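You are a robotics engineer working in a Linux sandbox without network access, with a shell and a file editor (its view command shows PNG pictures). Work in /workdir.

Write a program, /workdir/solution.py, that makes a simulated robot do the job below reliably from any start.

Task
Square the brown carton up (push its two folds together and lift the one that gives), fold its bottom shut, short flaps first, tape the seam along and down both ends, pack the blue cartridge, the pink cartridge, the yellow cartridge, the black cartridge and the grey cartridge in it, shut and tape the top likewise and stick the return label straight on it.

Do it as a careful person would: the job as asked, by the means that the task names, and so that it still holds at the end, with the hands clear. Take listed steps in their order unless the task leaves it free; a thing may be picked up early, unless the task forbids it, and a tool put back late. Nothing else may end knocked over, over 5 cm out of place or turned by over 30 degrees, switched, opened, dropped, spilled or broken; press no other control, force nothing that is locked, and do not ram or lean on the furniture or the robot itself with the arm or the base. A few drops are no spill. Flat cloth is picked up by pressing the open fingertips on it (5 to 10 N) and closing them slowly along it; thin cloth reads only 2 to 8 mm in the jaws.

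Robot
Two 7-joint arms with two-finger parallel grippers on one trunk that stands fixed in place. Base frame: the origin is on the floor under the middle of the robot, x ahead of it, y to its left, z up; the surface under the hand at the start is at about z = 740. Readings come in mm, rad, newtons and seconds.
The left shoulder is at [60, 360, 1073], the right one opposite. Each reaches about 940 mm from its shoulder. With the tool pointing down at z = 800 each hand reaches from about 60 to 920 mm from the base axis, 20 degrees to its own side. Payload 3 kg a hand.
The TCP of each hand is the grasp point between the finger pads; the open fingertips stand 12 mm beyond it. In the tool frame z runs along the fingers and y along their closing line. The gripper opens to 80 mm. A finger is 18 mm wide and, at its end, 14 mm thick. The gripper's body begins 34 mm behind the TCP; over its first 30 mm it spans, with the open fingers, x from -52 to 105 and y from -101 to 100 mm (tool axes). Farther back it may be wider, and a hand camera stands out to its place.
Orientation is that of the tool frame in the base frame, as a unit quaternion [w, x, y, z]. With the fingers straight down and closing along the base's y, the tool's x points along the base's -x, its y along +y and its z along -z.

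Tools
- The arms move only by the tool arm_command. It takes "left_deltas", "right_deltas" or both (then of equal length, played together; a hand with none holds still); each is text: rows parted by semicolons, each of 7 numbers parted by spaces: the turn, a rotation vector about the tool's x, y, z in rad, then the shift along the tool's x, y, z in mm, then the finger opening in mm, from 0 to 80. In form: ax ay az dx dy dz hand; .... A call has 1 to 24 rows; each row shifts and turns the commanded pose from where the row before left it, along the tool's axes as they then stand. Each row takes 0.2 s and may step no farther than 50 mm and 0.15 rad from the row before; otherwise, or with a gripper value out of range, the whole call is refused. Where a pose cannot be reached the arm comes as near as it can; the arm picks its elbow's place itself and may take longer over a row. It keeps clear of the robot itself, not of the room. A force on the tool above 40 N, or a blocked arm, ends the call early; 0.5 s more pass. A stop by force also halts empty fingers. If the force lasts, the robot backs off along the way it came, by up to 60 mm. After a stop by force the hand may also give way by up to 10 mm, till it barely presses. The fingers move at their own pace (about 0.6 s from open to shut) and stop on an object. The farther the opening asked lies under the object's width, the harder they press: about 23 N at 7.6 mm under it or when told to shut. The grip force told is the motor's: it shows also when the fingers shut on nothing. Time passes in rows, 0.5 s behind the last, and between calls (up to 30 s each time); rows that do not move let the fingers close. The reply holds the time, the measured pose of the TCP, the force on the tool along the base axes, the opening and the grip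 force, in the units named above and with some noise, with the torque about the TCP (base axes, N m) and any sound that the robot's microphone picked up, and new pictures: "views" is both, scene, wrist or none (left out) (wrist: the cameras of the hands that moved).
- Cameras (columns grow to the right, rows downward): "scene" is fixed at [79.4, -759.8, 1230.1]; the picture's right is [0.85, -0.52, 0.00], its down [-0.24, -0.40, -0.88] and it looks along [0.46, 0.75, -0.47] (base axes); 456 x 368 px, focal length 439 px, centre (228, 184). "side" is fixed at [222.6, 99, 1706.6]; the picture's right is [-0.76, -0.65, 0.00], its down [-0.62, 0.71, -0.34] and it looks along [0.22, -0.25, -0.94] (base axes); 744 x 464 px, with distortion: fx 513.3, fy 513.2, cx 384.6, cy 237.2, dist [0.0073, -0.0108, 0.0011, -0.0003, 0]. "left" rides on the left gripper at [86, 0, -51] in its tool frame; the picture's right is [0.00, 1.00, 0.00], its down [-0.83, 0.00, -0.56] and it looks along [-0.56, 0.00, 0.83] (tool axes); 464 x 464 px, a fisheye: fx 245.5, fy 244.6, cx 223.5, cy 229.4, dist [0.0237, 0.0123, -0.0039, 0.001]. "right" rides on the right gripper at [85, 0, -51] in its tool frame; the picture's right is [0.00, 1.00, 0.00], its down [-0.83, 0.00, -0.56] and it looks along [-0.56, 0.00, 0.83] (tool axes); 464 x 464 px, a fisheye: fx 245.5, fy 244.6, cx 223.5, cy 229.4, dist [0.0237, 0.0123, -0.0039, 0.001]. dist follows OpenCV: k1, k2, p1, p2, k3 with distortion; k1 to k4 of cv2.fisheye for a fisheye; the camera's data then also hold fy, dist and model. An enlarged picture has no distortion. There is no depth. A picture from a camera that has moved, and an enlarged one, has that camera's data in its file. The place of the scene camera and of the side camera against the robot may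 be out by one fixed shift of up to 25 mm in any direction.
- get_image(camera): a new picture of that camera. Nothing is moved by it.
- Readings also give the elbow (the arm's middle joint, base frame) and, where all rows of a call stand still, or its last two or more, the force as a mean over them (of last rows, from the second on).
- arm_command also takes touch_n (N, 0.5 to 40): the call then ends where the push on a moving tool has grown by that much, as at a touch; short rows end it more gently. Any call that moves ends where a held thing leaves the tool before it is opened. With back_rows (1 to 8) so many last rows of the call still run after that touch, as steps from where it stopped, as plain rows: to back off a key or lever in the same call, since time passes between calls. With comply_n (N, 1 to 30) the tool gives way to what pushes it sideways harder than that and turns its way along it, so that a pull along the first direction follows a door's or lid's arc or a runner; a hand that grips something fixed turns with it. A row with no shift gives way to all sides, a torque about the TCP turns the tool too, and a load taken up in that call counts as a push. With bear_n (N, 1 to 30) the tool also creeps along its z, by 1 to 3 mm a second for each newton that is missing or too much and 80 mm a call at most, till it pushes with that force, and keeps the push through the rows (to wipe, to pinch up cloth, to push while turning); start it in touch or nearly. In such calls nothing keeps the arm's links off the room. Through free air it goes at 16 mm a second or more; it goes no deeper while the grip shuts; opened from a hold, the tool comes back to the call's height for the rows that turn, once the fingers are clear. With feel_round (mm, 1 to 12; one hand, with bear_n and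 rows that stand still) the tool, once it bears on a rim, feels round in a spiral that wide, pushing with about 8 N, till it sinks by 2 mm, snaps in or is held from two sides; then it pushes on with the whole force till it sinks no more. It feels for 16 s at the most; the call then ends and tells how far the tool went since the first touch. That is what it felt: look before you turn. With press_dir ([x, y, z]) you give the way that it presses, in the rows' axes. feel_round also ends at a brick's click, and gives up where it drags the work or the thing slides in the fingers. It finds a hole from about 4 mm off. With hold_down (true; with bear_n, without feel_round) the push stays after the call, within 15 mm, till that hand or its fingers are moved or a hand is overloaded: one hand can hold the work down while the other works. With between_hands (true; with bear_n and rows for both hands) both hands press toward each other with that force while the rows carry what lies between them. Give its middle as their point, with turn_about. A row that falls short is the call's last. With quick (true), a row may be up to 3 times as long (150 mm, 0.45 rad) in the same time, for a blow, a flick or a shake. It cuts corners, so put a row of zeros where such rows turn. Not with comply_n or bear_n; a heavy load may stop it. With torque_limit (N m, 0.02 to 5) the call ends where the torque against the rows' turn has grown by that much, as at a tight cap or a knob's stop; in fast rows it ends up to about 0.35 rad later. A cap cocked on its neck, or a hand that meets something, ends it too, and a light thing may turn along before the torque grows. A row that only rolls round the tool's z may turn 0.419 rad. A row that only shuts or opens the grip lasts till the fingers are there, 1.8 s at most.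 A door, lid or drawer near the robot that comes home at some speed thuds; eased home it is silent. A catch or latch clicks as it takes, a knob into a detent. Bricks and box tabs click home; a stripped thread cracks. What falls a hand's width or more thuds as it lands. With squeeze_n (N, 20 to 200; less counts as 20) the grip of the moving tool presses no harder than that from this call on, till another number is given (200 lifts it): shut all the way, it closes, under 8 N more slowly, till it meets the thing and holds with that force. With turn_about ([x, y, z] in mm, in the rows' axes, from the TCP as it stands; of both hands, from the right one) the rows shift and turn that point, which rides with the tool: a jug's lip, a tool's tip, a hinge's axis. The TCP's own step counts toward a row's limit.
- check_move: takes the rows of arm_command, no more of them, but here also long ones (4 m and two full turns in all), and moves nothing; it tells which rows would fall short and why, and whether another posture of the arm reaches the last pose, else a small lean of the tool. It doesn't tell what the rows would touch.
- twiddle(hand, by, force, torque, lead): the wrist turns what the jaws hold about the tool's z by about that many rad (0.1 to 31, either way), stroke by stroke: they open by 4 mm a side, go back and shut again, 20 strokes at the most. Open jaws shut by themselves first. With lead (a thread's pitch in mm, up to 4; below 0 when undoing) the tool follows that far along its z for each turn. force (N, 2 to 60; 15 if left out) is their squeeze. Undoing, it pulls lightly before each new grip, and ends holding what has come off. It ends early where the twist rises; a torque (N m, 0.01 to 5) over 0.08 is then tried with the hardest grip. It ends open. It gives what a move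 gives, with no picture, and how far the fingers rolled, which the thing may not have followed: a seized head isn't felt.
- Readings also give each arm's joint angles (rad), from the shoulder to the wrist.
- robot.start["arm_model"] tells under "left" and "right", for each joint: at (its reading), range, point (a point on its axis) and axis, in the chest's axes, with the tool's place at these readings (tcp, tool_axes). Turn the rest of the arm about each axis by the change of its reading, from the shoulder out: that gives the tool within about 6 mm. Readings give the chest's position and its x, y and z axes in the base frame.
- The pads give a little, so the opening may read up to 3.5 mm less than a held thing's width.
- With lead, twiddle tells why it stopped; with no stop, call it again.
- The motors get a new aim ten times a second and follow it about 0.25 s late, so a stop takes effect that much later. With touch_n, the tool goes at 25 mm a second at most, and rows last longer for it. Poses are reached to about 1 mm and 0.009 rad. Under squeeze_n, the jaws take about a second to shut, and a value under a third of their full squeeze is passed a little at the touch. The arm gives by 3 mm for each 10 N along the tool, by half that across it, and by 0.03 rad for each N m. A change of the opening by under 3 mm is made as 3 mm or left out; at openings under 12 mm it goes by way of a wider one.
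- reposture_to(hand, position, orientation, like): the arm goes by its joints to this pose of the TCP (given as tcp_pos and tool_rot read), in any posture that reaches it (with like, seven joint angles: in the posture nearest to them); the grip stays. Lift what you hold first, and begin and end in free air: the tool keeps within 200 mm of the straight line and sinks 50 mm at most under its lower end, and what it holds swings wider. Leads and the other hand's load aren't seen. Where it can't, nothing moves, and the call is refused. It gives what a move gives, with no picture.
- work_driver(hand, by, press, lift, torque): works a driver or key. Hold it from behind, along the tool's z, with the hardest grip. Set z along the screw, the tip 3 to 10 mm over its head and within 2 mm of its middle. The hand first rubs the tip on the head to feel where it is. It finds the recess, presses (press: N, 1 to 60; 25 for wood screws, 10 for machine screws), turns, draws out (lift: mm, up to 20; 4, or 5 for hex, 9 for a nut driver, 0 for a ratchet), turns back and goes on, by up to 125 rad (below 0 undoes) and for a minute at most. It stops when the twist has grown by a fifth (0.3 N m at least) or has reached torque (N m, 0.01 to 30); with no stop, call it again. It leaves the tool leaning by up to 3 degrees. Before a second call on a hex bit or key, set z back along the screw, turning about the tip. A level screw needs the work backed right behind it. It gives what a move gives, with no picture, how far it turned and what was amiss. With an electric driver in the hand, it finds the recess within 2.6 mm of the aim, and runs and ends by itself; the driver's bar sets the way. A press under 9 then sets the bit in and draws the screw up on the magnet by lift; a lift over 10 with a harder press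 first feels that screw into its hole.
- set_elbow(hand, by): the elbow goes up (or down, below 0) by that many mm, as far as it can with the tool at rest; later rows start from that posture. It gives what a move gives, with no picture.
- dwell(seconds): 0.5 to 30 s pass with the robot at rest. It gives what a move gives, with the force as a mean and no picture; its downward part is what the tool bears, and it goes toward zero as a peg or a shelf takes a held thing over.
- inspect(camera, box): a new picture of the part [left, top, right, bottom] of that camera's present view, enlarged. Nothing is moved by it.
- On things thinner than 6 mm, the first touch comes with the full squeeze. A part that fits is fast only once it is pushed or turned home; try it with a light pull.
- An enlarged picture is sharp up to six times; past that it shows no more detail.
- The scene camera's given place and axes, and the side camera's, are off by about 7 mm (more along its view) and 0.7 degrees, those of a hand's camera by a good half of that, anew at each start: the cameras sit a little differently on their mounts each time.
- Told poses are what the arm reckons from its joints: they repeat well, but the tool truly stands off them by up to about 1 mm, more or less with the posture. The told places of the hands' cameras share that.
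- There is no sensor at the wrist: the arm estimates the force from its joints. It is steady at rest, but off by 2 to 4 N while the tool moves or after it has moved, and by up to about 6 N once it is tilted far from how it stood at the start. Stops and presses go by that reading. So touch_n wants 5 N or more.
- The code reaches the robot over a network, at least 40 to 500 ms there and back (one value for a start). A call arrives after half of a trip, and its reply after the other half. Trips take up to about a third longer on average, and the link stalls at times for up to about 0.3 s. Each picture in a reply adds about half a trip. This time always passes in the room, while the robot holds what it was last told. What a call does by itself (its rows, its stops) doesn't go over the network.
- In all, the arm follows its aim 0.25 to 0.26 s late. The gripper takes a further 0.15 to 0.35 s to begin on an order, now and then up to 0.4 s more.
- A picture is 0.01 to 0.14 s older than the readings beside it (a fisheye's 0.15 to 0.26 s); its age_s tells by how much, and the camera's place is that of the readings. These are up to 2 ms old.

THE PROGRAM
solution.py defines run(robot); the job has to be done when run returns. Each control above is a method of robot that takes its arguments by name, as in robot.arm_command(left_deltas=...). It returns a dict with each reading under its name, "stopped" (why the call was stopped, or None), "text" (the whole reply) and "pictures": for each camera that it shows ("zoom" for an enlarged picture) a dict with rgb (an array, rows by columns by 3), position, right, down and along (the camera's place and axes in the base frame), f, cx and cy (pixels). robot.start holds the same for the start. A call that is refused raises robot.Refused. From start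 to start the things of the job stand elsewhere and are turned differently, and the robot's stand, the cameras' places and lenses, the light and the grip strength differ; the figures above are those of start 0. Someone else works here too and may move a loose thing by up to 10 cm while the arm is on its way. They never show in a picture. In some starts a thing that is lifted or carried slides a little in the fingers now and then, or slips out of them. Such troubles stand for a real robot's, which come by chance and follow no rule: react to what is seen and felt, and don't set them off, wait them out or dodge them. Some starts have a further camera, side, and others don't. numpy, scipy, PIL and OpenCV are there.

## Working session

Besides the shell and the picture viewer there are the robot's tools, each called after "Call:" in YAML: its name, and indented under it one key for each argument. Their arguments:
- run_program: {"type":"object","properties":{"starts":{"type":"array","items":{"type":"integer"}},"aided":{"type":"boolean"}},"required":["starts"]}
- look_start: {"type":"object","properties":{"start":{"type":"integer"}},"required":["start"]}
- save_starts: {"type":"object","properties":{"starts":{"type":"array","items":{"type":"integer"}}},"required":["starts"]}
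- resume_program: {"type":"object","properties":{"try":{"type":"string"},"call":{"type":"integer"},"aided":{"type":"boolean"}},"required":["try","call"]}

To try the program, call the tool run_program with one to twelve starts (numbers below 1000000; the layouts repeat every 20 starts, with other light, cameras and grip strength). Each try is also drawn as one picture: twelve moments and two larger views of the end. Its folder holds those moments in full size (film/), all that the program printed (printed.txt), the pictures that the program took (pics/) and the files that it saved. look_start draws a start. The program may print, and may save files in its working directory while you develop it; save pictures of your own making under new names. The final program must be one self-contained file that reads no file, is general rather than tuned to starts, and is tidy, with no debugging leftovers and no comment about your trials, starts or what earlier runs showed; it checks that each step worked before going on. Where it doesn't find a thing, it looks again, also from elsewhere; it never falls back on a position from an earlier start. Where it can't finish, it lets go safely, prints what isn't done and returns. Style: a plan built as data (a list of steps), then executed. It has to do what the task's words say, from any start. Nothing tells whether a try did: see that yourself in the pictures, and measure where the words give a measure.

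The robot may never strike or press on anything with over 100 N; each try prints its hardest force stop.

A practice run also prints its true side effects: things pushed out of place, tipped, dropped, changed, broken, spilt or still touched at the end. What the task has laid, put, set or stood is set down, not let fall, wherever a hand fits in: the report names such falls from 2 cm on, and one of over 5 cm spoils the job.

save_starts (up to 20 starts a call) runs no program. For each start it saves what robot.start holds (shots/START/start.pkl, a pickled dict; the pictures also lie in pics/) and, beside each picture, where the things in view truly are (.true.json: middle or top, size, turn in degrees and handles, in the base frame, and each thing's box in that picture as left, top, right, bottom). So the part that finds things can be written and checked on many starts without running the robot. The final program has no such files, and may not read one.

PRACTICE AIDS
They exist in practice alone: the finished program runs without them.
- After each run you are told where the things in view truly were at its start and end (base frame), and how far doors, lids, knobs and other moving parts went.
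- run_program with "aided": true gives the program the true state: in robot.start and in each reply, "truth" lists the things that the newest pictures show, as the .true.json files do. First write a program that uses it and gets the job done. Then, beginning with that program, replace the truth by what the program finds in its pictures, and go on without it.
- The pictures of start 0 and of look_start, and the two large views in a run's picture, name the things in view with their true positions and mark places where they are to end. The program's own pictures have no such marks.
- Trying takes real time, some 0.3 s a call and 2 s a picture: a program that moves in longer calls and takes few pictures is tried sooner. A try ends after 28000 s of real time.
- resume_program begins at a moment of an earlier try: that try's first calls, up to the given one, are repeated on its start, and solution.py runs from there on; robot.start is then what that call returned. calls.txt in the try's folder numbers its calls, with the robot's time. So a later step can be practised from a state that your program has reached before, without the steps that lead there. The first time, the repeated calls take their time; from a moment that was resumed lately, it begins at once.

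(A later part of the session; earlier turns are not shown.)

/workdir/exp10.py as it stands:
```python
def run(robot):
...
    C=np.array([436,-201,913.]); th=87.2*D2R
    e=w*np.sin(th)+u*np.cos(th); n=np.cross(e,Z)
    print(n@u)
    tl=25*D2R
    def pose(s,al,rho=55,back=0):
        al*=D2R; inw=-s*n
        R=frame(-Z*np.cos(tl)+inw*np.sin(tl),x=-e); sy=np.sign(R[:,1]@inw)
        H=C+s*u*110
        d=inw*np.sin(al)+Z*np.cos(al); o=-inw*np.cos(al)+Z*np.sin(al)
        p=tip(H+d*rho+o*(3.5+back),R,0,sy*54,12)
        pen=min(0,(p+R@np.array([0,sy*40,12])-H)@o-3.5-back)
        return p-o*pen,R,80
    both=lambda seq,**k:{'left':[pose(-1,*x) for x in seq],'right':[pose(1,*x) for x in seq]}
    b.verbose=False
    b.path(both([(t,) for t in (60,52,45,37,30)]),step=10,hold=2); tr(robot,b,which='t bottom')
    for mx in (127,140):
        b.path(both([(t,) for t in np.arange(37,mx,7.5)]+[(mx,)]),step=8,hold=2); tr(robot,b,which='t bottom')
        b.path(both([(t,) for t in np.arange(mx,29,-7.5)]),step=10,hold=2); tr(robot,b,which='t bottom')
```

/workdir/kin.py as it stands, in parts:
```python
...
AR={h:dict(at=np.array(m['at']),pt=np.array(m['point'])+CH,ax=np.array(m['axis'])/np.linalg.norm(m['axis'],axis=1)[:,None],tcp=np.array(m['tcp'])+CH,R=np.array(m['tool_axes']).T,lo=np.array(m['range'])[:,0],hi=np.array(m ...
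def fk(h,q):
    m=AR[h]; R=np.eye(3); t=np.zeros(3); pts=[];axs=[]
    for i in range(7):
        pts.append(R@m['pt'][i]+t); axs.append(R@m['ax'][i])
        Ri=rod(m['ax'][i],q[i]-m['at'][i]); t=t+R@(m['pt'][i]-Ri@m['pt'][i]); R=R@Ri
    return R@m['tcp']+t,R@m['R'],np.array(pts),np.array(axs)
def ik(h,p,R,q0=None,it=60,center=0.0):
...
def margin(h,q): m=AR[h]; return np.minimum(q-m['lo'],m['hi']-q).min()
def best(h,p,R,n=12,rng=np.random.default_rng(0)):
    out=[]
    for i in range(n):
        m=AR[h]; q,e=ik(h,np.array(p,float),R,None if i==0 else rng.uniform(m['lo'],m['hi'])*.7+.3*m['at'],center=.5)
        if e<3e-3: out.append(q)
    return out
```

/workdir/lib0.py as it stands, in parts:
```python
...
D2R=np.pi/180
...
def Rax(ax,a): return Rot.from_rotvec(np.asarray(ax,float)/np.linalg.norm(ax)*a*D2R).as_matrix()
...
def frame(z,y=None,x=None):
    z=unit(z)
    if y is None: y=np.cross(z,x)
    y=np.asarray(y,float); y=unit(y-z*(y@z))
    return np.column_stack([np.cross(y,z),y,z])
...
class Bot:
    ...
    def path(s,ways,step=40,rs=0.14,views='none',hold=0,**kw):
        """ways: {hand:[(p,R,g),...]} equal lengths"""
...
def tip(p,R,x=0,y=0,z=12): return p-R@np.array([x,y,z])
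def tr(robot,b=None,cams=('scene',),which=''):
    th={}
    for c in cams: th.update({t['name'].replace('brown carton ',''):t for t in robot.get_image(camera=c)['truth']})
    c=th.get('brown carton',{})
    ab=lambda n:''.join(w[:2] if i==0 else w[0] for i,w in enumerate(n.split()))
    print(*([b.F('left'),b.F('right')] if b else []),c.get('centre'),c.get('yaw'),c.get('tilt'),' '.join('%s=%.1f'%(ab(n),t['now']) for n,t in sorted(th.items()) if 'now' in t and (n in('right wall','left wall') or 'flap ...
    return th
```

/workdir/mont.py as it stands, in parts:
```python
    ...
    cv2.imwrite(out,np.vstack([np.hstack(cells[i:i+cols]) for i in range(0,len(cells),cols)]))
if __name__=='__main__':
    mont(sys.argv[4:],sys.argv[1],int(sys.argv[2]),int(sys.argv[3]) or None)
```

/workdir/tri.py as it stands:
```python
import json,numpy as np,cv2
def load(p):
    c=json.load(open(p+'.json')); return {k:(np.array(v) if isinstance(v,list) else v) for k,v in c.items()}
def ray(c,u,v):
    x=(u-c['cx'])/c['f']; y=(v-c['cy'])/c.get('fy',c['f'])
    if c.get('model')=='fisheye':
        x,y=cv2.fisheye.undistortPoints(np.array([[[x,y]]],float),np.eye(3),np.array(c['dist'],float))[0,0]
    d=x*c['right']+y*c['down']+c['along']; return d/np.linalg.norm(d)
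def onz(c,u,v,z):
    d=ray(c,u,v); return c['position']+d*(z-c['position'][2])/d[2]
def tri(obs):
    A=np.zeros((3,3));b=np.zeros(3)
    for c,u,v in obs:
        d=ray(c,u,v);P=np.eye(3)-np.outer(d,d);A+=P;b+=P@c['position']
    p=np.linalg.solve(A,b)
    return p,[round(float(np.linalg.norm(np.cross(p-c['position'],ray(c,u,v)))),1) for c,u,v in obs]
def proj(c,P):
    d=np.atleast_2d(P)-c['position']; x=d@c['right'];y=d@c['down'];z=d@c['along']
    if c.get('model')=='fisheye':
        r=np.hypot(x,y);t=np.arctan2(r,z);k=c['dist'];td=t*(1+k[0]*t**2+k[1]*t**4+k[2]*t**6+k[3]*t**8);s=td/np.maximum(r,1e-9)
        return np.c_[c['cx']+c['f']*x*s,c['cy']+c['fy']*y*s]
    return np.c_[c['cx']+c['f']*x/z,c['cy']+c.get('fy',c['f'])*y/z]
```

Call:
resume_program:
  try: "022_start0"
  call: 88
  aided: true

```text
start 0: the program ran to its end; ended at 214 s after 10 calls; force stops 0; side effects: none; picture: runs/023_start0/film.png
truly, at the start (base frame, mm): brown carton middle [444.0, -182.0, 742.0], turned -102.0 degrees; blue cartridge middle [345.0, 84.0, 764.0], turned -92.0 degrees; brown carton inside top [400.0, -173.0, 818.0], turned -102.0 degrees; pink cartridge middle [400.0, 80.0, 764.0], turned -97.0 degrees; yellow cartridge middle [456.0, 77.0, 764.0], turned -93.0 degrees; black cartridge middle [512.0, 73.0, 764.0], turned -91.0 degrees; grey cartridge middle [568.0, 69.0, 764.0], turned -96.0 degrees; return label middle [496.0, 255.0, 815.0], turned -115.0 degrees; label feeder middle [526.0, 241.0, 777.0], turned -115.0 degrees; brown carton left top flap middle [534.0, -165.0, 748.0], turned to 0.0 degrees (shut 90.0, open 0.0); brown carton front top flap middle [531.0, -200.0, 742.0], turned to 0.0 degrees (shut 90.0, open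 0.0); brown carton left wall middle [451.0, -148.0, 748.0], turned to 2.0 degrees (shut 90.0, open 0.0); brown carton back top flap middle [501.0, -347.0, 751.0], turned to 0.0 degrees (shut 90.0, open 0.0); brown carton back wall middle [414.0, -329.0, 751.0], turned to 178.0 degrees (shut 90.0, open 0.0); brown carton right top flap middle [490.0, -381.0, 744.0], turned to -0.0 degrees (shut 90.0, open 0.0); brown carton left bottom flap middle [368.0, -131.0, 748.0], turned to 0.0 degrees (shut 90.0, open 0.0)
truly, at the end (base frame, mm): brown carton middle [360.0, -185.0, 866.0], turned -99.0 degrees; blue cartridge middle [345.0, 84.0, 764.0], turned -92.0 degrees; brown carton inside top [436.0, -198.0, 911.0], turned -99.0 degrees; pink cartridge middle [400.0, 80.0, 764.0], turned -97.0 degrees; yellow cartridge middle [456.0, 77.0, 764.0], turned -93.0 degrees; black cartridge middle [512.0, 73.0, 764.0], turned -91.0 degrees; grey cartridge middle [568.0, 69.0, 764.0], turned -96.0 degrees; return label middle [496.0, 255.0, 815.0], turned -115.0 degrees; brown carton left bottom flap middle [446.0, -126.0, 924.0], turned to 74.3 degrees (shut 90.0, open 0.0); brown carton right bottom flap middle [425.0, -275.0, 923.0], turned to 75.0 degrees (shut 90.0, open 0.0); brown carton left wall middle [453.0, -90.0, 866.0], turned to 87.4 degrees (shut 90.0, open 0.0); brown carton right wall middle [418.0, -311.0, 866.0], turned to 87.4 degrees (shut 90.0, open 0.0); brown carton back bottom flap middle [512.0, -216.0, 955.0], turned to -1.4 degrees (shut 90.0, open 0.0); brown carton front bottom flap middle [359.0, -185.0, 955.0], turned to -1.4 degrees (shut 90.0, open 0.0); brown carton left top flap middle [453.0, -90.0, 782.0], turned to 0.0 degrees (shut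 90.0, open 0.0); brown carton right top flap middle [418.0, -311.0, 782.0], turned to 0.0 degrees (shut 90.0, open 0.0)
truly, parts that move: brown carton left top flap turns from 90 (shut) to 0 (open) degrees: 0 at the start, 0 to 0 on the way, 0 at the end; brown carton front top flap turns from 90 (shut) to 0 (open) degrees: 0 at the start, 0 to 0 on the way, 0 at the end; brown carton left wall turns from 90 (shut) to 0 (open) degrees: 2 at the start, 2 to 87.4 on the way, 87.4 at the end; brown carton back top flap turns from 90 (shut) to 0 (open) degrees: 0 at the start, 0 to 0.1 on the way, 0.1 at the end; brown carton back wall turns from 90 (shut) to 0 (open) degrees: 178 at the start, 92.6 to 178 on the way, 92.6 at the end; brown carton right top flap turns from 90 (shut) to 0 (open) degrees: -0 at the start, -0 to -0 on the way, 0 at the end; brown carton left bottom flap turns from 90 (shut) to 0 (open) degrees: 0 at the start, 0 to 130.1 on the way, 74.3 at the end; brown carton back bottom flap turns from 90 (shut) to 0 (open) degrees: -0 at the start, -7.2 to -0 on the way, -1.4 at the end
0.9988061373414341
[-0.5  0.6 -0.3] [ 1.2 -0.4 -0.5] [360.0, -186.0, 866.0] -99.0 90 frbf=-1.5 lebf=62.7 lew=87.1 ribf=61.7 riw=87.1
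[-1.2 -0.6  4.5] [1.  1.3 2.2] [360.0, -186.0, 866.0] -99.0 90 frbf=-1.5 lebf=123.2 lew=87.4 ribf=123.6 riw=87.4
[-1.7 -0.3 -0.4] [ 1.  -0.2 -0.7] [361.0, -186.0, 866.0] -99.0 90 frbf=-1.5 lebf=68.7 lew=87.4 ribf=68.5 riw=87.4
[-1.1 -4.6 14.5] [ 1.3  6.4 13.5] [361.0, -186.0, 866.0] -99.0 90 frbf=-1.5 lebf=130.1 lew=87.4 ribf=132.3 riw=87.4
[-1.9 -0.1  0.1] [ 1.  -0.9 -0.6] [360.0, -185.0, 866.0] -99.0 90 frbf=-1.4 lebf=74.3 lew=87.4 ribf=75.0 riw=87.4
```

```bash
cd /workdir
tail -2 runs/023_start0/calls.txt; cat > exp11.py <<'E'
def run(robot):
    b=Bot(robot); b.grip={'left':80.,'right':80.}
    a=-99*D2R; u=np.array([np.cos(a),np.sin(a),0]); w=np.cross(Z,u)
    C=np.array([435.5,-200.5,917.])
    tl=35*D2R
    def pose(s,al,rho=45,back=0):
        al*=D2R; inw=-s*w
        R=frame(-Z*np.cos(tl)+inw*np.sin(tl),x=s*u); sy=np.sign(R[:,1]@inw)
        H=C+s*w*75
        d=inw*np.sin(al)+Z*np.cos(al); o=-inw*np.cos(al)+Z*np.sin(al)
        p=tip(H+d*rho+o*(3.5+back),R,0,sy*54,12)
        pen=min(0,(p+R@np.array([0,sy*40,12])-H)@o-3.5-back)
        return p-o*pen,R,80
    both=lambda seq,**k:{'left':[pose(-1,*x) for x in seq],'right':[pose(1,*x) for x in seq]}
    b.verbose=False
    b.path({'left':[(b.cmd['left'][0]+Z*100-u*60,)],'right':[(b.cmd['right'][0]+Z*100+u*60,)]})
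    ww=both([(0,45,25)])
    b.path({h:[(ww[h][0][0]+Z*110,*ww[h][0][1:])] for h in ww}); b.path(ww,step=25)
    last=0
    for mx in (10,17,24,31,45,70,88):
        b.path(both([(t,) for t in np.arange(last,mx,7.5)]+[(mx,)]),step=6,hold=2); tr(robot,b,which='t bottom')
        if b.last['stopped']: break
        last=mx
    b.path(both([(t,) for t in np.arange(mx,15,-7.5)]),step=10,hold=2); tr(robot,b,which='t bottom')
E
cat lib0.py exp11.py > solution.py
```

```text
97 213.7 s arm_command
98 213.9 s get_image
```

Call:
resume_program:
  try: "023_start0"
  call: 97
  aided: true

```text
start 0: the program ran to its end; ended at 233 s after 15 calls; force stops 2, the hardest at 52 N; side effects: return carton back bottom is still touched; return carton front bottom is still touched; picture: runs/024_start0/film.png
truly, at the start (base frame, mm): brown carton middle [444.0, -182.0, 742.0], turned -102.0 degrees; blue cartridge middle [345.0, 84.0, 764.0], turned -92.0 degrees; brown carton inside top [400.0, -173.0, 818.0], turned -102.0 degrees; pink cartridge middle [400.0, 80.0, 764.0], turned -97.0 degrees; yellow cartridge middle [456.0, 77.0, 764.0], turned -93.0 degrees; black cartridge middle [512.0, 73.0, 764.0], turned -91.0 degrees; grey cartridge middle [568.0, 69.0, 764.0], turned -96.0 degrees; return label middle [496.0, 255.0, 815.0], turned -115.0 degrees; label feeder middle [526.0, 241.0, 777.0], turned -115.0 degrees; brown carton left top flap middle [534.0, -165.0, 748.0], turned to 0.0 degrees (shut 90.0, open 0.0); brown carton front top flap middle [531.0, -200.0, 742.0], turned to 0.0 degrees (shut 90.0, open 0.0); brown carton left wall middle [451.0, -148.0, 748.0], turned to 2.0 degrees (shut 90.0, open 0.0); brown carton back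 top flap middle [501.0, -347.0, 751.0], turned to 0.0 degrees (shut 90.0, open 0.0); brown carton back wall middle [414.0, -329.0, 751.0], turned to 178.0 degrees (shut 90.0, open 0.0); brown carton right top flap middle [490.0, -381.0, 744.0], turned to -0.0 degrees (shut 90.0, open 0.0); brown carton left bottom flap middle [368.0, -131.0, 748.0], turned to 0.0 degrees (shut 90.0, open 0.0)
truly, at the end (base frame, mm): brown carton middle [359.0, -197.0, 866.0], turned -98.0 degrees; blue cartridge middle [345.0, 84.0, 764.0], turned -92.0 degrees; brown carton inside top [434.0, -208.0, 912.0], turned -98.0 degrees; pink cartridge middle [400.0, 80.0, 764.0], turned -97.0 degrees; yellow cartridge middle [456.0, 77.0, 764.0], turned -93.0 degrees; black cartridge middle [512.0, 73.0, 764.0], turned -91.0 degrees; grey cartridge middle [568.0, 69.0, 764.0], turned -96.0 degrees; return label middle [496.0, 255.0, 815.0], turned -115.0 degrees; brown carton front bottom flap middle [364.0, -198.0, 955.0], turned to 10.7 degrees (shut 90.0, open 0.0); brown carton back bottom flap middle [502.0, -217.0, 957.0], turned to 10.7 degrees (shut 90.0, open 0.0); brown carton back wall middle [511.0, -218.0, 869.0], turned to 90.1 degrees (shut 90.0, open 0.0); brown carton right bottom flap middle [423.0, -282.0, 924.0], turned to 75.2 degrees (shut 90.0, open 0.0); brown carton left bottom flap middle [444.0, -133.0, 924.0], turned to 75.0 degrees (shut 90.0, open 0.0); brown carton back top flap middle [512.0, -219.0, 780.0], turned to -0.1 degrees (shut 90.0, open 0.0); brown carton front top flap middle [361.0, -197.0, 778.0], turned to 1.4 degrees (shut 90.0, open 0.0); brown carton left wall middle [450.0, -97.0, 868.0], turned to 89.9 degrees (shut 90.0, open 0.0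)
truly, parts that move: brown carton left top flap turns from 90 (shut) to 0 (open) degrees: 0 at the start, 0 to 0 on the way, 0 at the end; brown carton front top flap turns from 90 (shut) to 0 (open) degrees: 0 at the start, -1.2 to 1.4 on the way, 1.4 at the end; brown carton left wall turns from 90 (shut) to 0 (open) degrees: 2 at the start, 2 to 89.9 on the way, 89.9 at the end; brown carton back top flap turns from 90 (shut) to 0 (open) degrees: 0 at the start, -0.1 to 1.3 on the way, -0.1 at the end; brown carton back wall turns from 90 (shut) to 0 (open) degrees: 178 at the start, 90.1 to 178 on the way, 90.1 at the end; brown carton right top flap turns from 90 (shut) to 0 (open) degrees: -0 at the start, -0 to -0 on the way, 0 at the end; brown carton left bottom flap turns from 90 (shut) to 0 (open) degrees: 0 at the start, 0 to 130.1 on the way, 75 at the end; brown carton right bottom flap turns from 90 (shut) to 0 (open) degrees: 65.9 at the start, 61.7 to 132.3 on the way, 75.2 at the end
[-6.9  1.5 -0.1] [ 6.5  0.  -0.3] [361.0, -186.0, 867.0] -101.0 90 babf=7.5 frbf=7.2 lebf=74.5 lew=89.2 ribf=75.1
[-11.6   3.1   0. ] [11.3 -0.4 -0.4] [360.0, -188.0, 866.0] -101.0 90 babf=10.5 frbf=10.3 lebf=74.7 lew=89.9 ribf=75.3
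[-21.3   4.9   4.1] [22.  -2.8 -0.1] [359.0, -189.0, 866.0] -101.0 90 babf=10.8 frbf=10.9 lebf=75.0 ribf=75.3 riw=89.9
l [ 319.2 -187.7  939.2] e [-11.7  -3.8   3. ] er [-0.9 -1.5 -0.4] F [-28.4   7.1   7.1] g 76.2 
[-28.4   7.1   7.1] [28.  -3.2 -0.7] [359.0, -190.0, 866.0] -100.0 90 babf=11.3 frbf=11.3 lebf=75.4 ribf=75.6 riw=89.9
l [ 319.4 -189.1  939.6] e [-20.5  -3.7   9.4] er [-0.7 -1.6 -1.5] F [-13.1   2.3   1.1] g 77.8 stopped in row 4 (left hand): the force on the tool passed its limit at 46 N (the readings are from after the stop); the commanded pose is now the measured one
r [ 555.3 -221.7  942.5] e [24.2 -6.1 12.3] F [13.  -1.1 -0.7] g 77.7 stopped in row 4 (left hand): the force on the tool passed its limit at 46 N (the readings are from after the stop); the commanded pose is now the measured one
[-13.1   2.3   1.1] [13.  -1.1 -0.7] [362.0, -194.0, 866.0] -99.0 89 babf=10.8 frbf=10.8 lebf=75.2 lew=89.9 ribf=75.4
l [ 316.1 -193.1  939.6] e [ -8.7 -10.1   0.8] er [-0.9 -2.1 -1.4] F [-14.4   1.7  -2.2] g 77.5 stopped in row 4 (left hand): the force on the tool passed its limit at 52 N (the readings are from after the stop); the commanded pose is now the measured one
r [ 552.3 -221.7  942.9] e [ 6.1 -3.7  4.1] F [12.4 -1.7 -0.6] g 77.8 stopped in row 4 (left hand): the force on the tool passed its limit at 52 N (the readings are from after the stop); the commanded pose is now the measured one
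[-14.4   1.7  -2.2] [12.4 -1.7 -0.6] [359.0, -197.0, 866.0] -98.0 89 babf=10.6 frbf=10.7 lebf=75.0 lew=89.9 ribf=75.2
```

```bash
cd /workdir
python3 - <<'E'
s=open('/workdir/exp10.py').read()
i=s.index("    b.path(both([(t,) for t in (60,52")
s=s[:i].replace("rho=55","rho=42")+'''    b.path(both([(40,)]),step=10)
    for mx in (135,143,152):
        b.path(both([(t,) for t in np.arange(60,mx,7.5)]+[(mx,)]),step=6,hold=2); tr(robot,b,which='t bottom')
        b.path(both([(t,) for t in np.arange(mx,50,-7.5)]),step=10,hold=2); tr(robot,b,which='t bottom')
'''
open('/workdir/exp12.py','w').write(s)
E
cat lib0.py exp12.py > solution.py
```

```text
(no output)
```

Call:
resume_program:
  try: "023_start0"
  call: 97
  aided: true

```text
start 0: the program ran to its end; ended at 240 s after 13 calls; force stops 0; side effects: none; picture: runs/025_start0/film.png
truly, at the start (base frame, mm): brown carton middle [444.0, -182.0, 742.0], turned -102.0 degrees; blue cartridge middle [345.0, 84.0, 764.0], turned -92.0 degrees; brown carton inside top [400.0, -173.0, 818.0], turned -102.0 degrees; pink cartridge middle [400.0, 80.0, 764.0], turned -97.0 degrees; yellow cartridge middle [456.0, 77.0, 764.0], turned -93.0 degrees; black cartridge middle [512.0, 73.0, 764.0], turned -91.0 degrees; grey cartridge middle [568.0, 69.0, 764.0], turned -96.0 degrees; return label middle [496.0, 255.0, 815.0], turned -115.0 degrees; label feeder middle [526.0, 241.0, 777.0], turned -115.0 degrees; brown carton left top flap middle [534.0, -165.0, 748.0], turned to 0.0 degrees (shut 90.0, open 0.0); brown carton front top flap middle [531.0, -200.0, 742.0], turned to 0.0 degrees (shut 90.0, open 0.0); brown carton left wall middle [451.0, -148.0, 748.0], turned to 2.0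 degrees (shut 90.0, open 0.0); brown carton back top flap middle [501.0, -347.0, 751.0], turned to 0.0 degrees (shut 90.0, open 0.0); brown carton back wall middle [414.0, -329.0, 751.0], turned to 178.0 degrees (shut 90.0, open 0.0); brown carton right top flap middle [490.0, -381.0, 744.0], turned to -0.0 degrees (shut 90.0, open 0.0); brown carton left bottom flap middle [368.0, -131.0, 748.0], turned to 0.0 degrees (shut 90.0, open 0.0)
truly, at the end (base frame, mm): brown carton middle [360.0, -185.0, 866.0], turned -99.0 degrees; blue cartridge middle [345.0, 84.0, 764.0], turned -92.0 degrees; brown carton inside top [436.0, -197.0, 911.0], turned -99.0 degrees; pink cartridge middle [400.0, 80.0, 764.0], turned -97.0 degrees; yellow cartridge middle [456.0, 77.0, 764.0], turned -93.0 degrees; black cartridge middle [512.0, 73.0, 764.0], turned -91.0 degrees; grey cartridge middle [568.0, 69.0, 764.0], turned -96.0 degrees; return label middle [496.0, 255.0, 815.0], turned -115.0 degrees; brown carton left bottom flap middle [446.0, -127.0, 917.0], turned to 84.2 degrees (shut 90.0, open 0.0); brown carton right bottom flap middle [425.0, -274.0, 917.0], turned to 84.7 degrees (shut 90.0, open 0.0); brown carton left wall middle [453.0, -90.0, 866.0], turned to 87.4 degrees (shut 90.0, open 0.0); brown carton right wall middle [417.0, -311.0, 866.0], turned to 87.4 degrees (shut 90.0, open 0.0); brown carton left top flap middle [453.0, -90.0, 782.0], turned to 0.0 degrees (shut 90.0, open 0.0); brown carton right top flap middle [417.0, -311.0, 782.0], turned to 0.0 degrees (shut 90.0, open 0.0); brown carton back bottom flap middle [511.0, -216.0, 955.0], turned to -1.4 degrees (shut 90.0, open 0.0); brown carton front bottom flap middle [359.0, -185.0, 955.0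], turned to -1.4 degrees (shut 90.0, open 0.0)
truly, parts that move: brown carton left top flap turns from 90 (shut) to 0 (open) degrees: 0 at the start, 0 to 0 on the way, 0 at the end; brown carton front top flap turns from 90 (shut) to 0 (open) degrees: 0 at the start, 0 to 0 on the way, 0 at the end; brown carton left wall turns from 90 (shut) to 0 (open) degrees: 2 at the start, 2 to 87.4 on the way, 87.4 at the end; brown carton back top flap turns from 90 (shut) to 0 (open) degrees: 0 at the start, 0 to 0 on the way, 0 at the end; brown carton back wall turns from 90 (shut) to 0 (open) degrees: 178 at the start, 92.6 to 178 on the way, 92.6 at the end; brown carton right top flap turns from 90 (shut) to 0 (open) degrees: -0 at the start, -0 to -0 on the way, 0 at the end; brown carton left bottom flap turns from 90 (shut) to 0 (open) degrees: 0 at the start, 0 to 145.2 on the way, 84.2 at the end; brown carton right bottom flap turns from 90 (shut) to 0 (open) degrees: 75 at the start, 75 to 145.8 on the way, 84.7 at the end
0.9988061373414341
[-1.4  1.1  5.6] [0.1 1.  1.9] [361.0, -185.0, 866.0] -99.0 90 frbf=-1.4 lebf=127.8 lew=87.4 ribf=129.1 riw=87.4
[-1.5  1.3 -0.3] [0.3 0.1 0.9] [360.0, -185.0, 866.0] -99.0 90 frbf=-1.4 lebf=75.2 lew=87.4 ribf=75.8 riw=87.4
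[-1.7  0.6  5.6] [1.8 1.5 3.8] [360.0, -185.0, 866.0] -99.0 90 lebf=136.3 lew=87.4 ribf=137.3 riw=87.4
[-2.1  0.4 -0.1] [ 0.5 -0.5 -1.1] [360.0, -185.0, 866.0] -99.0 90 frbf=-1.4 lebf=79.0 lew=87.4 ribf=79.6 riw=87.4
[-1.5 -1.6  4.3] [-0.3  1.9  2.5] [360.0, -185.0, 866.0] -99.0 90 lebf=145.2 lew=87.4 ribf=145.8 riw=87.4
[ 0.4  0.9 -0.5] [-0.1  0.5 -1.5] [360.0, -185.0, 866.0] -99.0 90 frbf=-1.4 lebf=84.2 lew=87.4 ribf=84.7 riw=87.4
```

```bash
cd /workdir
tail -2 runs/025_start0/calls.txt; sed -i 's/for mx in (10,17,24,31,45,70,88)/for mx in (20,35,60,80,92)/' exp11.py; cat lib0.py exp11.py > solution.py
```

```text
109 239.7 s arm_command
110 240.0 s get_image
```

Call:
resume_program:
  try: "025_start0"
  call: 109
  aided: true

```text
start 0: the program ran to its end; ended at 262 s after 15 calls; force stops 0; side effects: none; picture: runs/026_start0/film.png
truly, at the start (base frame, mm): brown carton middle [444.0, -182.0, 742.0], turned -102.0 degrees; blue cartridge middle [345.0, 84.0, 764.0], turned -92.0 degrees; brown carton inside top [400.0, -173.0, 818.0], turned -102.0 degrees; pink cartridge middle [400.0, 80.0, 764.0], turned -97.0 degrees; yellow cartridge middle [456.0, 77.0, 764.0], turned -93.0 degrees; black cartridge middle [512.0, 73.0, 764.0], turned -91.0 degrees; grey cartridge middle [568.0, 69.0, 764.0], turned -96.0 degrees; return label middle [496.0, 255.0, 815.0], turned -115.0 degrees; label feeder middle [526.0, 241.0, 777.0], turned -115.0 degrees; brown carton left top flap middle [534.0, -165.0, 748.0], turned to 0.0 degrees (shut 90.0, open 0.0); brown carton front top flap middle [531.0, -200.0, 742.0], turned to 0.0 degrees (shut 90.0, open 0.0); brown carton left wall middle [451.0, -148.0, 748.0], turned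 to 2.0 degrees (shut 90.0, open 0.0); brown carton back top flap middle [501.0, -347.0, 751.0], turned to 0.0 degrees (shut 90.0, open 0.0); brown carton back wall middle [414.0, -329.0, 751.0], turned to 178.0 degrees (shut 90.0, open 0.0); brown carton right top flap middle [490.0, -381.0, 744.0], turned to -0.0 degrees (shut 90.0, open 0.0); brown carton left bottom flap middle [368.0, -131.0, 748.0], turned to 0.0 degrees (shut 90.0, open 0.0)
truly, at the end (base frame, mm): brown carton middle [360.0, -186.0, 866.0], turned -101.0 degrees; blue cartridge middle [345.0, 84.0, 764.0], turned -92.0 degrees; brown carton inside top [435.0, -200.0, 911.0], turned -101.0 degrees; pink cartridge middle [400.0, 80.0, 764.0], turned -97.0 degrees; yellow cartridge middle [456.0, 77.0, 764.0], turned -93.0 degrees; black cartridge middle [512.0, 73.0, 764.0], turned -91.0 degrees; grey cartridge middle [568.0, 69.0, 764.0], turned -96.0 degrees; return label middle [496.0, 255.0, 815.0], turned -115.0 degrees; brown carton front bottom flap middle [385.0, -191.0, 945.0], turned to 42.1 degrees (shut 90.0, open 0.0); brown carton back bottom flap middle [486.0, -213.0, 946.0], turned to 41.6 degrees (shut 90.0, open 0.0); brown carton back wall middle [510.0, -218.0, 866.0], turned to 91.1 degrees (shut 90.0, open 0.0); brown carton left bottom flap middle [449.0, -129.0, 915.0], turned to 87.3 degrees (shut 90.0, open 0.0); brown carton right bottom flap middle [422.0, -274.0, 915.0], turned to 87.2 degrees (shut 90.0, open 0.0); brown carton front top flap middle [361.0, -186.0, 778.0], turned to 1.0 degrees (shut 90.0, open 0.0); brown carton back top flap middle [510.0, -217.0, 778.0], turned to 0.6 degrees (shut 90.0, open 0.0); brown carton left wall middle [457.0,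 -92.0, 866.0], turned to 88.9 degrees (shut 90.0, open 0.0)
truly, parts that move: brown carton left top flap turns from 90 (shut) to 0 (open) degrees: 0 at the start, 0 to 0 on the way, 0 at the end; brown carton front top flap turns from 90 (shut) to 0 (open) degrees: 0 at the start, 0 to 1 on the way, 1 at the end; brown carton left wall turns from 90 (shut) to 0 (open) degrees: 2 at the start, 2 to 89.5 on the way, 88.9 at the end; brown carton back top flap turns from 90 (shut) to 0 (open) degrees: 0 at the start, 0 to 0.9 on the way, 0.6 at the end; brown carton back wall turns from 90 (shut) to 0 (open) degrees: 178 at the start, 90.5 to 178 on the way, 91.1 at the end; brown carton right top flap turns from 90 (shut) to 0 (open) degrees: -0 at the start, -0 to -0 on the way, 0 at the end; brown carton left bottom flap turns from 90 (shut) to 0 (open) degrees: 0 at the start, 0 to 145.2 on the way, 87.3 at the end; brown carton right bottom flap turns from 90 (shut) to 0 (open) degrees: 75 at the start, 75 to 145.8 on the way, 87.2 at the end
[-10.    3.1  -1. ] [ 9.4 -0.9 -0.3] [360.0, -187.0, 866.0] -100.0 90 babf=14.8 frbf=14.3 lebf=84.6 lew=88.5 ribf=84.7 riw=88.5
[-9.7  1.   2. ] [10.  -0.8 -1.2] [360.0, -187.0, 866.0] -101.0 90 babf=29.2 frbf=29.0 lebf=85.3 lew=89.3 ribf=85.3 riw=89.3
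[-10.9   2.1   2.7] [9.6 1.8 1.7] [360.0, -187.0, 866.0] -101.0 90 babf=51.8 frbf=52.3 lebf=87.5 lew=89.5 ribf=87.4 riw=89.5
[-8.7  1.9  5.7] [ 9.3 -0.6  5. ] [360.0, -187.0, 866.0] -101.0 90 babf=68.0 frbf=69.2 lebf=88.5 lew=89.5 ribf=88.4 riw=89.5
[-6.8 -0.2  7.8] [ 6.2 -0.6  6.4] [360.0, -187.0, 866.0] -101.0 90 babf=80.4 frbf=81.3 lebf=89.2 lew=89.5 ribf=89.2 riw=89.5
[ 0.1  0.  -0.1] [ 0.  -0.4 -0.7] [360.0, -186.0, 866.0] -101.0 90 babf=41.6 frbf=42.1 lebf=87.3 lew=88.9 ribf=87.2 riw=88.9
```

```bash
cd /workdir
tail -2 runs/026_start0/calls.txt
cat > /tmp/k2.py <<'E'
import sys; sys.path.insert(0,'/workdir')
exec(open('/workdir/lib0.py').read())
from kin import *
from scipy.spatial.transform import Slerp
np.set_printoptions(precision=2)
print(AR['right']['lo'],AR['right']['hi'])
def follow(h,q,poses,n=12):
    worst=9; 
    for (p0,R0),(p1,R1) in zip(poses[:-1],poses[1:]):
        sl=Slerp([0,1],Rot.from_matrix([R0,R1]))
        for t in np.linspace(0,1,n)[1:]:
            q,e=ik(h,p0+(p1-p0)*t,sl(t).as_matrix(),q,center=.3,it=30)
            worst=min(worst,margin(h,q) if e<3e-3 else -e)
        print('   ',p1,q,round(worst,2),fk(h,q)[2][3].round(),fk(h,q)[2][5].round())
    return q
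for psi in (-11,45,90):
    print('psi',psi)
    zt=np.array([np.cos(psi*D2R),np.sin(psi*D2R),0]); d=np.cross(Z,zt); C=np.array([435.5,-202,921.])
    def G(roller,lean):
        R=Rax(np.cross(Z,d),lean)@frame(zt,x=Z); return roller-R@np.array([-183,-34,-2.]),R
    a=np.array([np.cos(-10*D2R),np.sin(-10*D2R),0])
    g=(np.array([421.6,-520,767])+42*a,frame(-Z,x=-a))
    m=AR['right']
    follow('right',m['at'],[(m['tcp'],m['R']),g,(g[0]+Z*300,g[1]),G(C-d*126-Z*50,-45),G(C-d*113+Z*12,0),G(C+d*113+Z*12,0),G(C+d*126-Z*55,55),G(C+d*126-Z*55,30)])
E
python3 /tmp/k2.py
```

```text
123 262.0 s arm_command
124 262.2 s get_image
[-2.86 -1.73 -2.86  0.1  -2.86 -0.58 -3.65] [2.86 1.73 2.86 3.04 2.86 3.12 2.08]
psi -11
    [ 462.96 -527.29  767.  ] [-0.22  0.39 -0.12  2.56  0.24  0.2  -0.39] 0.41 [ 248. -413. 1335.] [ 389. -480.  974.]
    [ 462.96 -527.29 1067.  ] [-0.08 -0.34 -0.3   2.43 -0.12  1.04 -0.13] 0.41 [  26. -382. 1397.] [ 379. -501. 1274.]
    [ 384.14 -476.69  976.36] [-1.21 -1.46  2.07  3.02 -2.44  0.85  2.06] -0.19 [  14.  -37. 1068.] [ 249. -334.  965.]
    [ 409.41 -346.68 1116.  ] [-0.4  -1.2   0.74  3.02 -2.84  0.3   0.39] -0.19 [-168. -202. 1245.] [ 215. -271. 1199.]
    [ 452.54 -124.83 1116.  ] [-0.31 -0.86  1.05  2.72 -1.72  0.54 -0.53] -0.19 [-120. -227. 1311.] [ 241. -129. 1192.]
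    [486.39  49.31 998.82] [-0.88 -0.95  1.81  2.25 -1.29  0.66 -1.53] -0.19 [ -49. -103. 1242.] [ 274.   42. 1073.]
    [ 473.35  -17.78 1041.48] [-0.68 -0.84  1.58  2.45 -1.47  0.64 -1.04] -0.19 [ -71. -147. 1283.] [ 262.  -21. 1118.]
psi 45
    [ 462.96 -527.29  767.  ] [-0.22  0.39 -0.12  2.56  0.24  0.2  -0.39] 0.41 [ 248. -413. 1335.] [ 389. -480.  974.]
    [ 462.96 -527.29 1067.  ] [-0.08 -0.34 -0.3   2.43 -0.12  1.04 -0.13] 0.41 [  26. -382. 1397.] [ 379. -501. 1274.]
    [ 634.51 -398.18  976.36] [-0.24  0.3  -0.13  2.34  1.96  1.41  1.26] 0.41 [ 224. -412. 1351.] [ 460. -516. 1054.]
    [ 540.86 -304.53 1116.  ] [-0.06 -0.35 -0.1   2.7   2.02  1.12  0.67] 0.34 [  29. -367. 1398.] [ 356. -412. 1185.]
    [ 381.05 -144.72 1116.  ] [ 0.61 -0.87 -0.1   3.01  2.72  0.6   0.28] 0.02 [ -90. -475. 1339.] [ 218. -274. 1201.]
    [255.61 -19.28 998.82] [ 2.06 -1.71 -2.08  3.02  2.63  1.15 -2.6 ] -0.12 [ 269. -597.  990.] [ 191. -212.  977.]
    [ 303.94  -67.61 1041.48] [ 1.72 -1.71 -1.9   3.02  2.84  0.77 -2.19] -0.12 [ 183. -655. 1003.] [ 249. -268. 1013.]
psi 90
    [ 462.96 -527.29  767.  ] [-0.22  0.39 -0.12  2.56  0.24  0.2  -0.39] 0.41 [ 248. -413. 1335.] [ 389. -480.  974.]
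    [ 462.96 -527.29 1067.  ] [-0.08 -0.34 -0.3   2.43 -0.12  1.04 -0.13] 0.41 [  26. -382. 1397.] [ 379. -501. 1274.]
    [ 714.94 -200.    976.36] [ 0.02  0.72 -0.12  1.66  1.57  1.68  1.55] 0.41 [ 330. -366. 1257.] [ 654. -407. 1040.]
    [ 582.5 -200.  1116. ] [-0.21  0.13  0.11  2.19  1.49  1.63  0.82] 0.41 [ 181. -376. 1376.] [ 518. -407. 1176.]
    [ 356.5 -200.  1116. ] [-0.24 -0.55  0.04  2.89  1.44  1.73  0.79] 0.15 [ -31. -334. 1386.] [ 294. -407. 1178.]
    [ 179.1  -200.    998.82] [-1.68 -1.54  1.71  3.02  0.75  3.1  -1.91] -0.22 [ 175.  -54. 1073.] [ 263. -436. 1042.]
    [ 247.44 -200.   1041.48] [-1.63 -1.49  1.29  3.02  1.31  3.1  -0.49] -0.22 [ 159.  -52. 1122.] [ 260. -432. 1127.]
```

```bash
cd /workdir && cat > /tmp/k3.py <<'E'
import sys; sys.path.insert(0,'/workdir')
exec(open('/workdir/lib0.py').read())
from kin import *
from scipy.spatial.transform import Slerp
np.set_printoptions(precision=2)
def follow(h,q,poses,n=12):
    worst=9; out=[]
    for (p0,R0),(p1,R1) in zip(poses[:-1],poses[1:]):
        sl=Slerp([0,1],Rot.from_matrix([R0,R1]))
        for t in np.linspace(0,1,n)[1:]:
            q,e=ik(h,p0+(p1-p0)*t,sl(t).as_matrix(),q,center=.3,it=30)
            worst=min(worst,margin(h,q) if e<3e-3 else -e)
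        out.append((p1,q,round(worst,2),fk(h,q)[2][3].round(),fk(h,q)[2][5].round()))
    return worst,out
psi=-11
zt=np.array([np.cos(psi*D2R),np.sin(psi*D2R),0]); d=np.cross(Z,zt); C=np.array([495.5,-202,921.])
def G(roller,lean):
    R=Rax(np.cross(Z,d),lean)@frame(zt,x=Z); return roller-R@np.array([-183,-34,-2.]),R
poses=[G(C-d*150-Z*50,-25),G(C-d*126-Z*50,-25),G(C-d*113+Z*12,0),G(C+d*113+Z*12,0),G(C+d*126-Z*55,55),G(C+d*126-Z*55,30)]
res=[]
for q in best('right',*poses[0],n=30):
    res.append((*follow('right',q,poses),q))
res.sort(key=lambda r:-r[0])
for r in res[:3]:
    print(r[0],r[2])
    for o in r[1]: print('  ',*o)
E
python3 /tmp/k3.py
```

```text
(no output)
```

```bash
cd /workdir && cat > bev.py <<'E'
import numpy as np,cv2,json,sys
from tri import *
def bev(files,x0=150,x1=1100,y0=-850,y1=450,s=2.5,z=740):
    xs=np.arange(x1,x0,-s); ys=np.arange(y1,y0,-s)
    X,Y=np.meshgrid(xs,ys,indexing='ij'); P=np.c_[X.ravel(),Y.ravel(),np.full(X.size,z)]
    out=np.zeros((*X.shape,3),np.uint8)
    for f in files:
        c=load(f); im=cv2.imread(f+'.png'); uv=proj(c,P).reshape(*X.shape,2).astype(np.float32)
        ok=((P-c['position'])@c['along']>0).reshape(X.shape)&(uv[...,0]>0)&(uv[...,1]>0)&(uv[...,0]<im.shape[1]-1)&(uv[...,1]<im.shape[0]-1)
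        if c.get('model')=='fisheye': ok&=(uv[...,1]<380)&(np.hypot(uv[...,0]-c['cx'],uv[...,1]-c['cy'])<235)
        w=cv2.remap(im,uv[...,0],uv[...,1],1); out[ok]=w[ok]
    for x in range(200,x1,200): cv2.line(out,(0,int((x1-x)/s)),(out.shape[1],int((x1-x)/s)),(255,255,0),1); cv2.putText(out,str(x),(0,int((x1-x)/s)-2),0,.35,(0,255,255))
    for y in range(-800,y1,200): cv2.line(out,(int((y1-y)/s),0),(int((y1-y)/s),out.shape[0]),(255,255,0),1)
    return out
if __name__=='__main__':
    ims=[]
    for s in range(20):
        o=bev(['shots/%d/pics/000_%s'%(s,c) for c in ('scene','left','right','side')],s=3.3); cv2.putText(o,str(s),(30,20),0,.7,(0,0,255),2); ims.append(o)
    cv2.imwrite('v/bev.png',np.vstack([np.hstack(ims[i:i+4]) for i in range(0,20,4)]))
E
python3 bev.py
```

```text
(no output)
```

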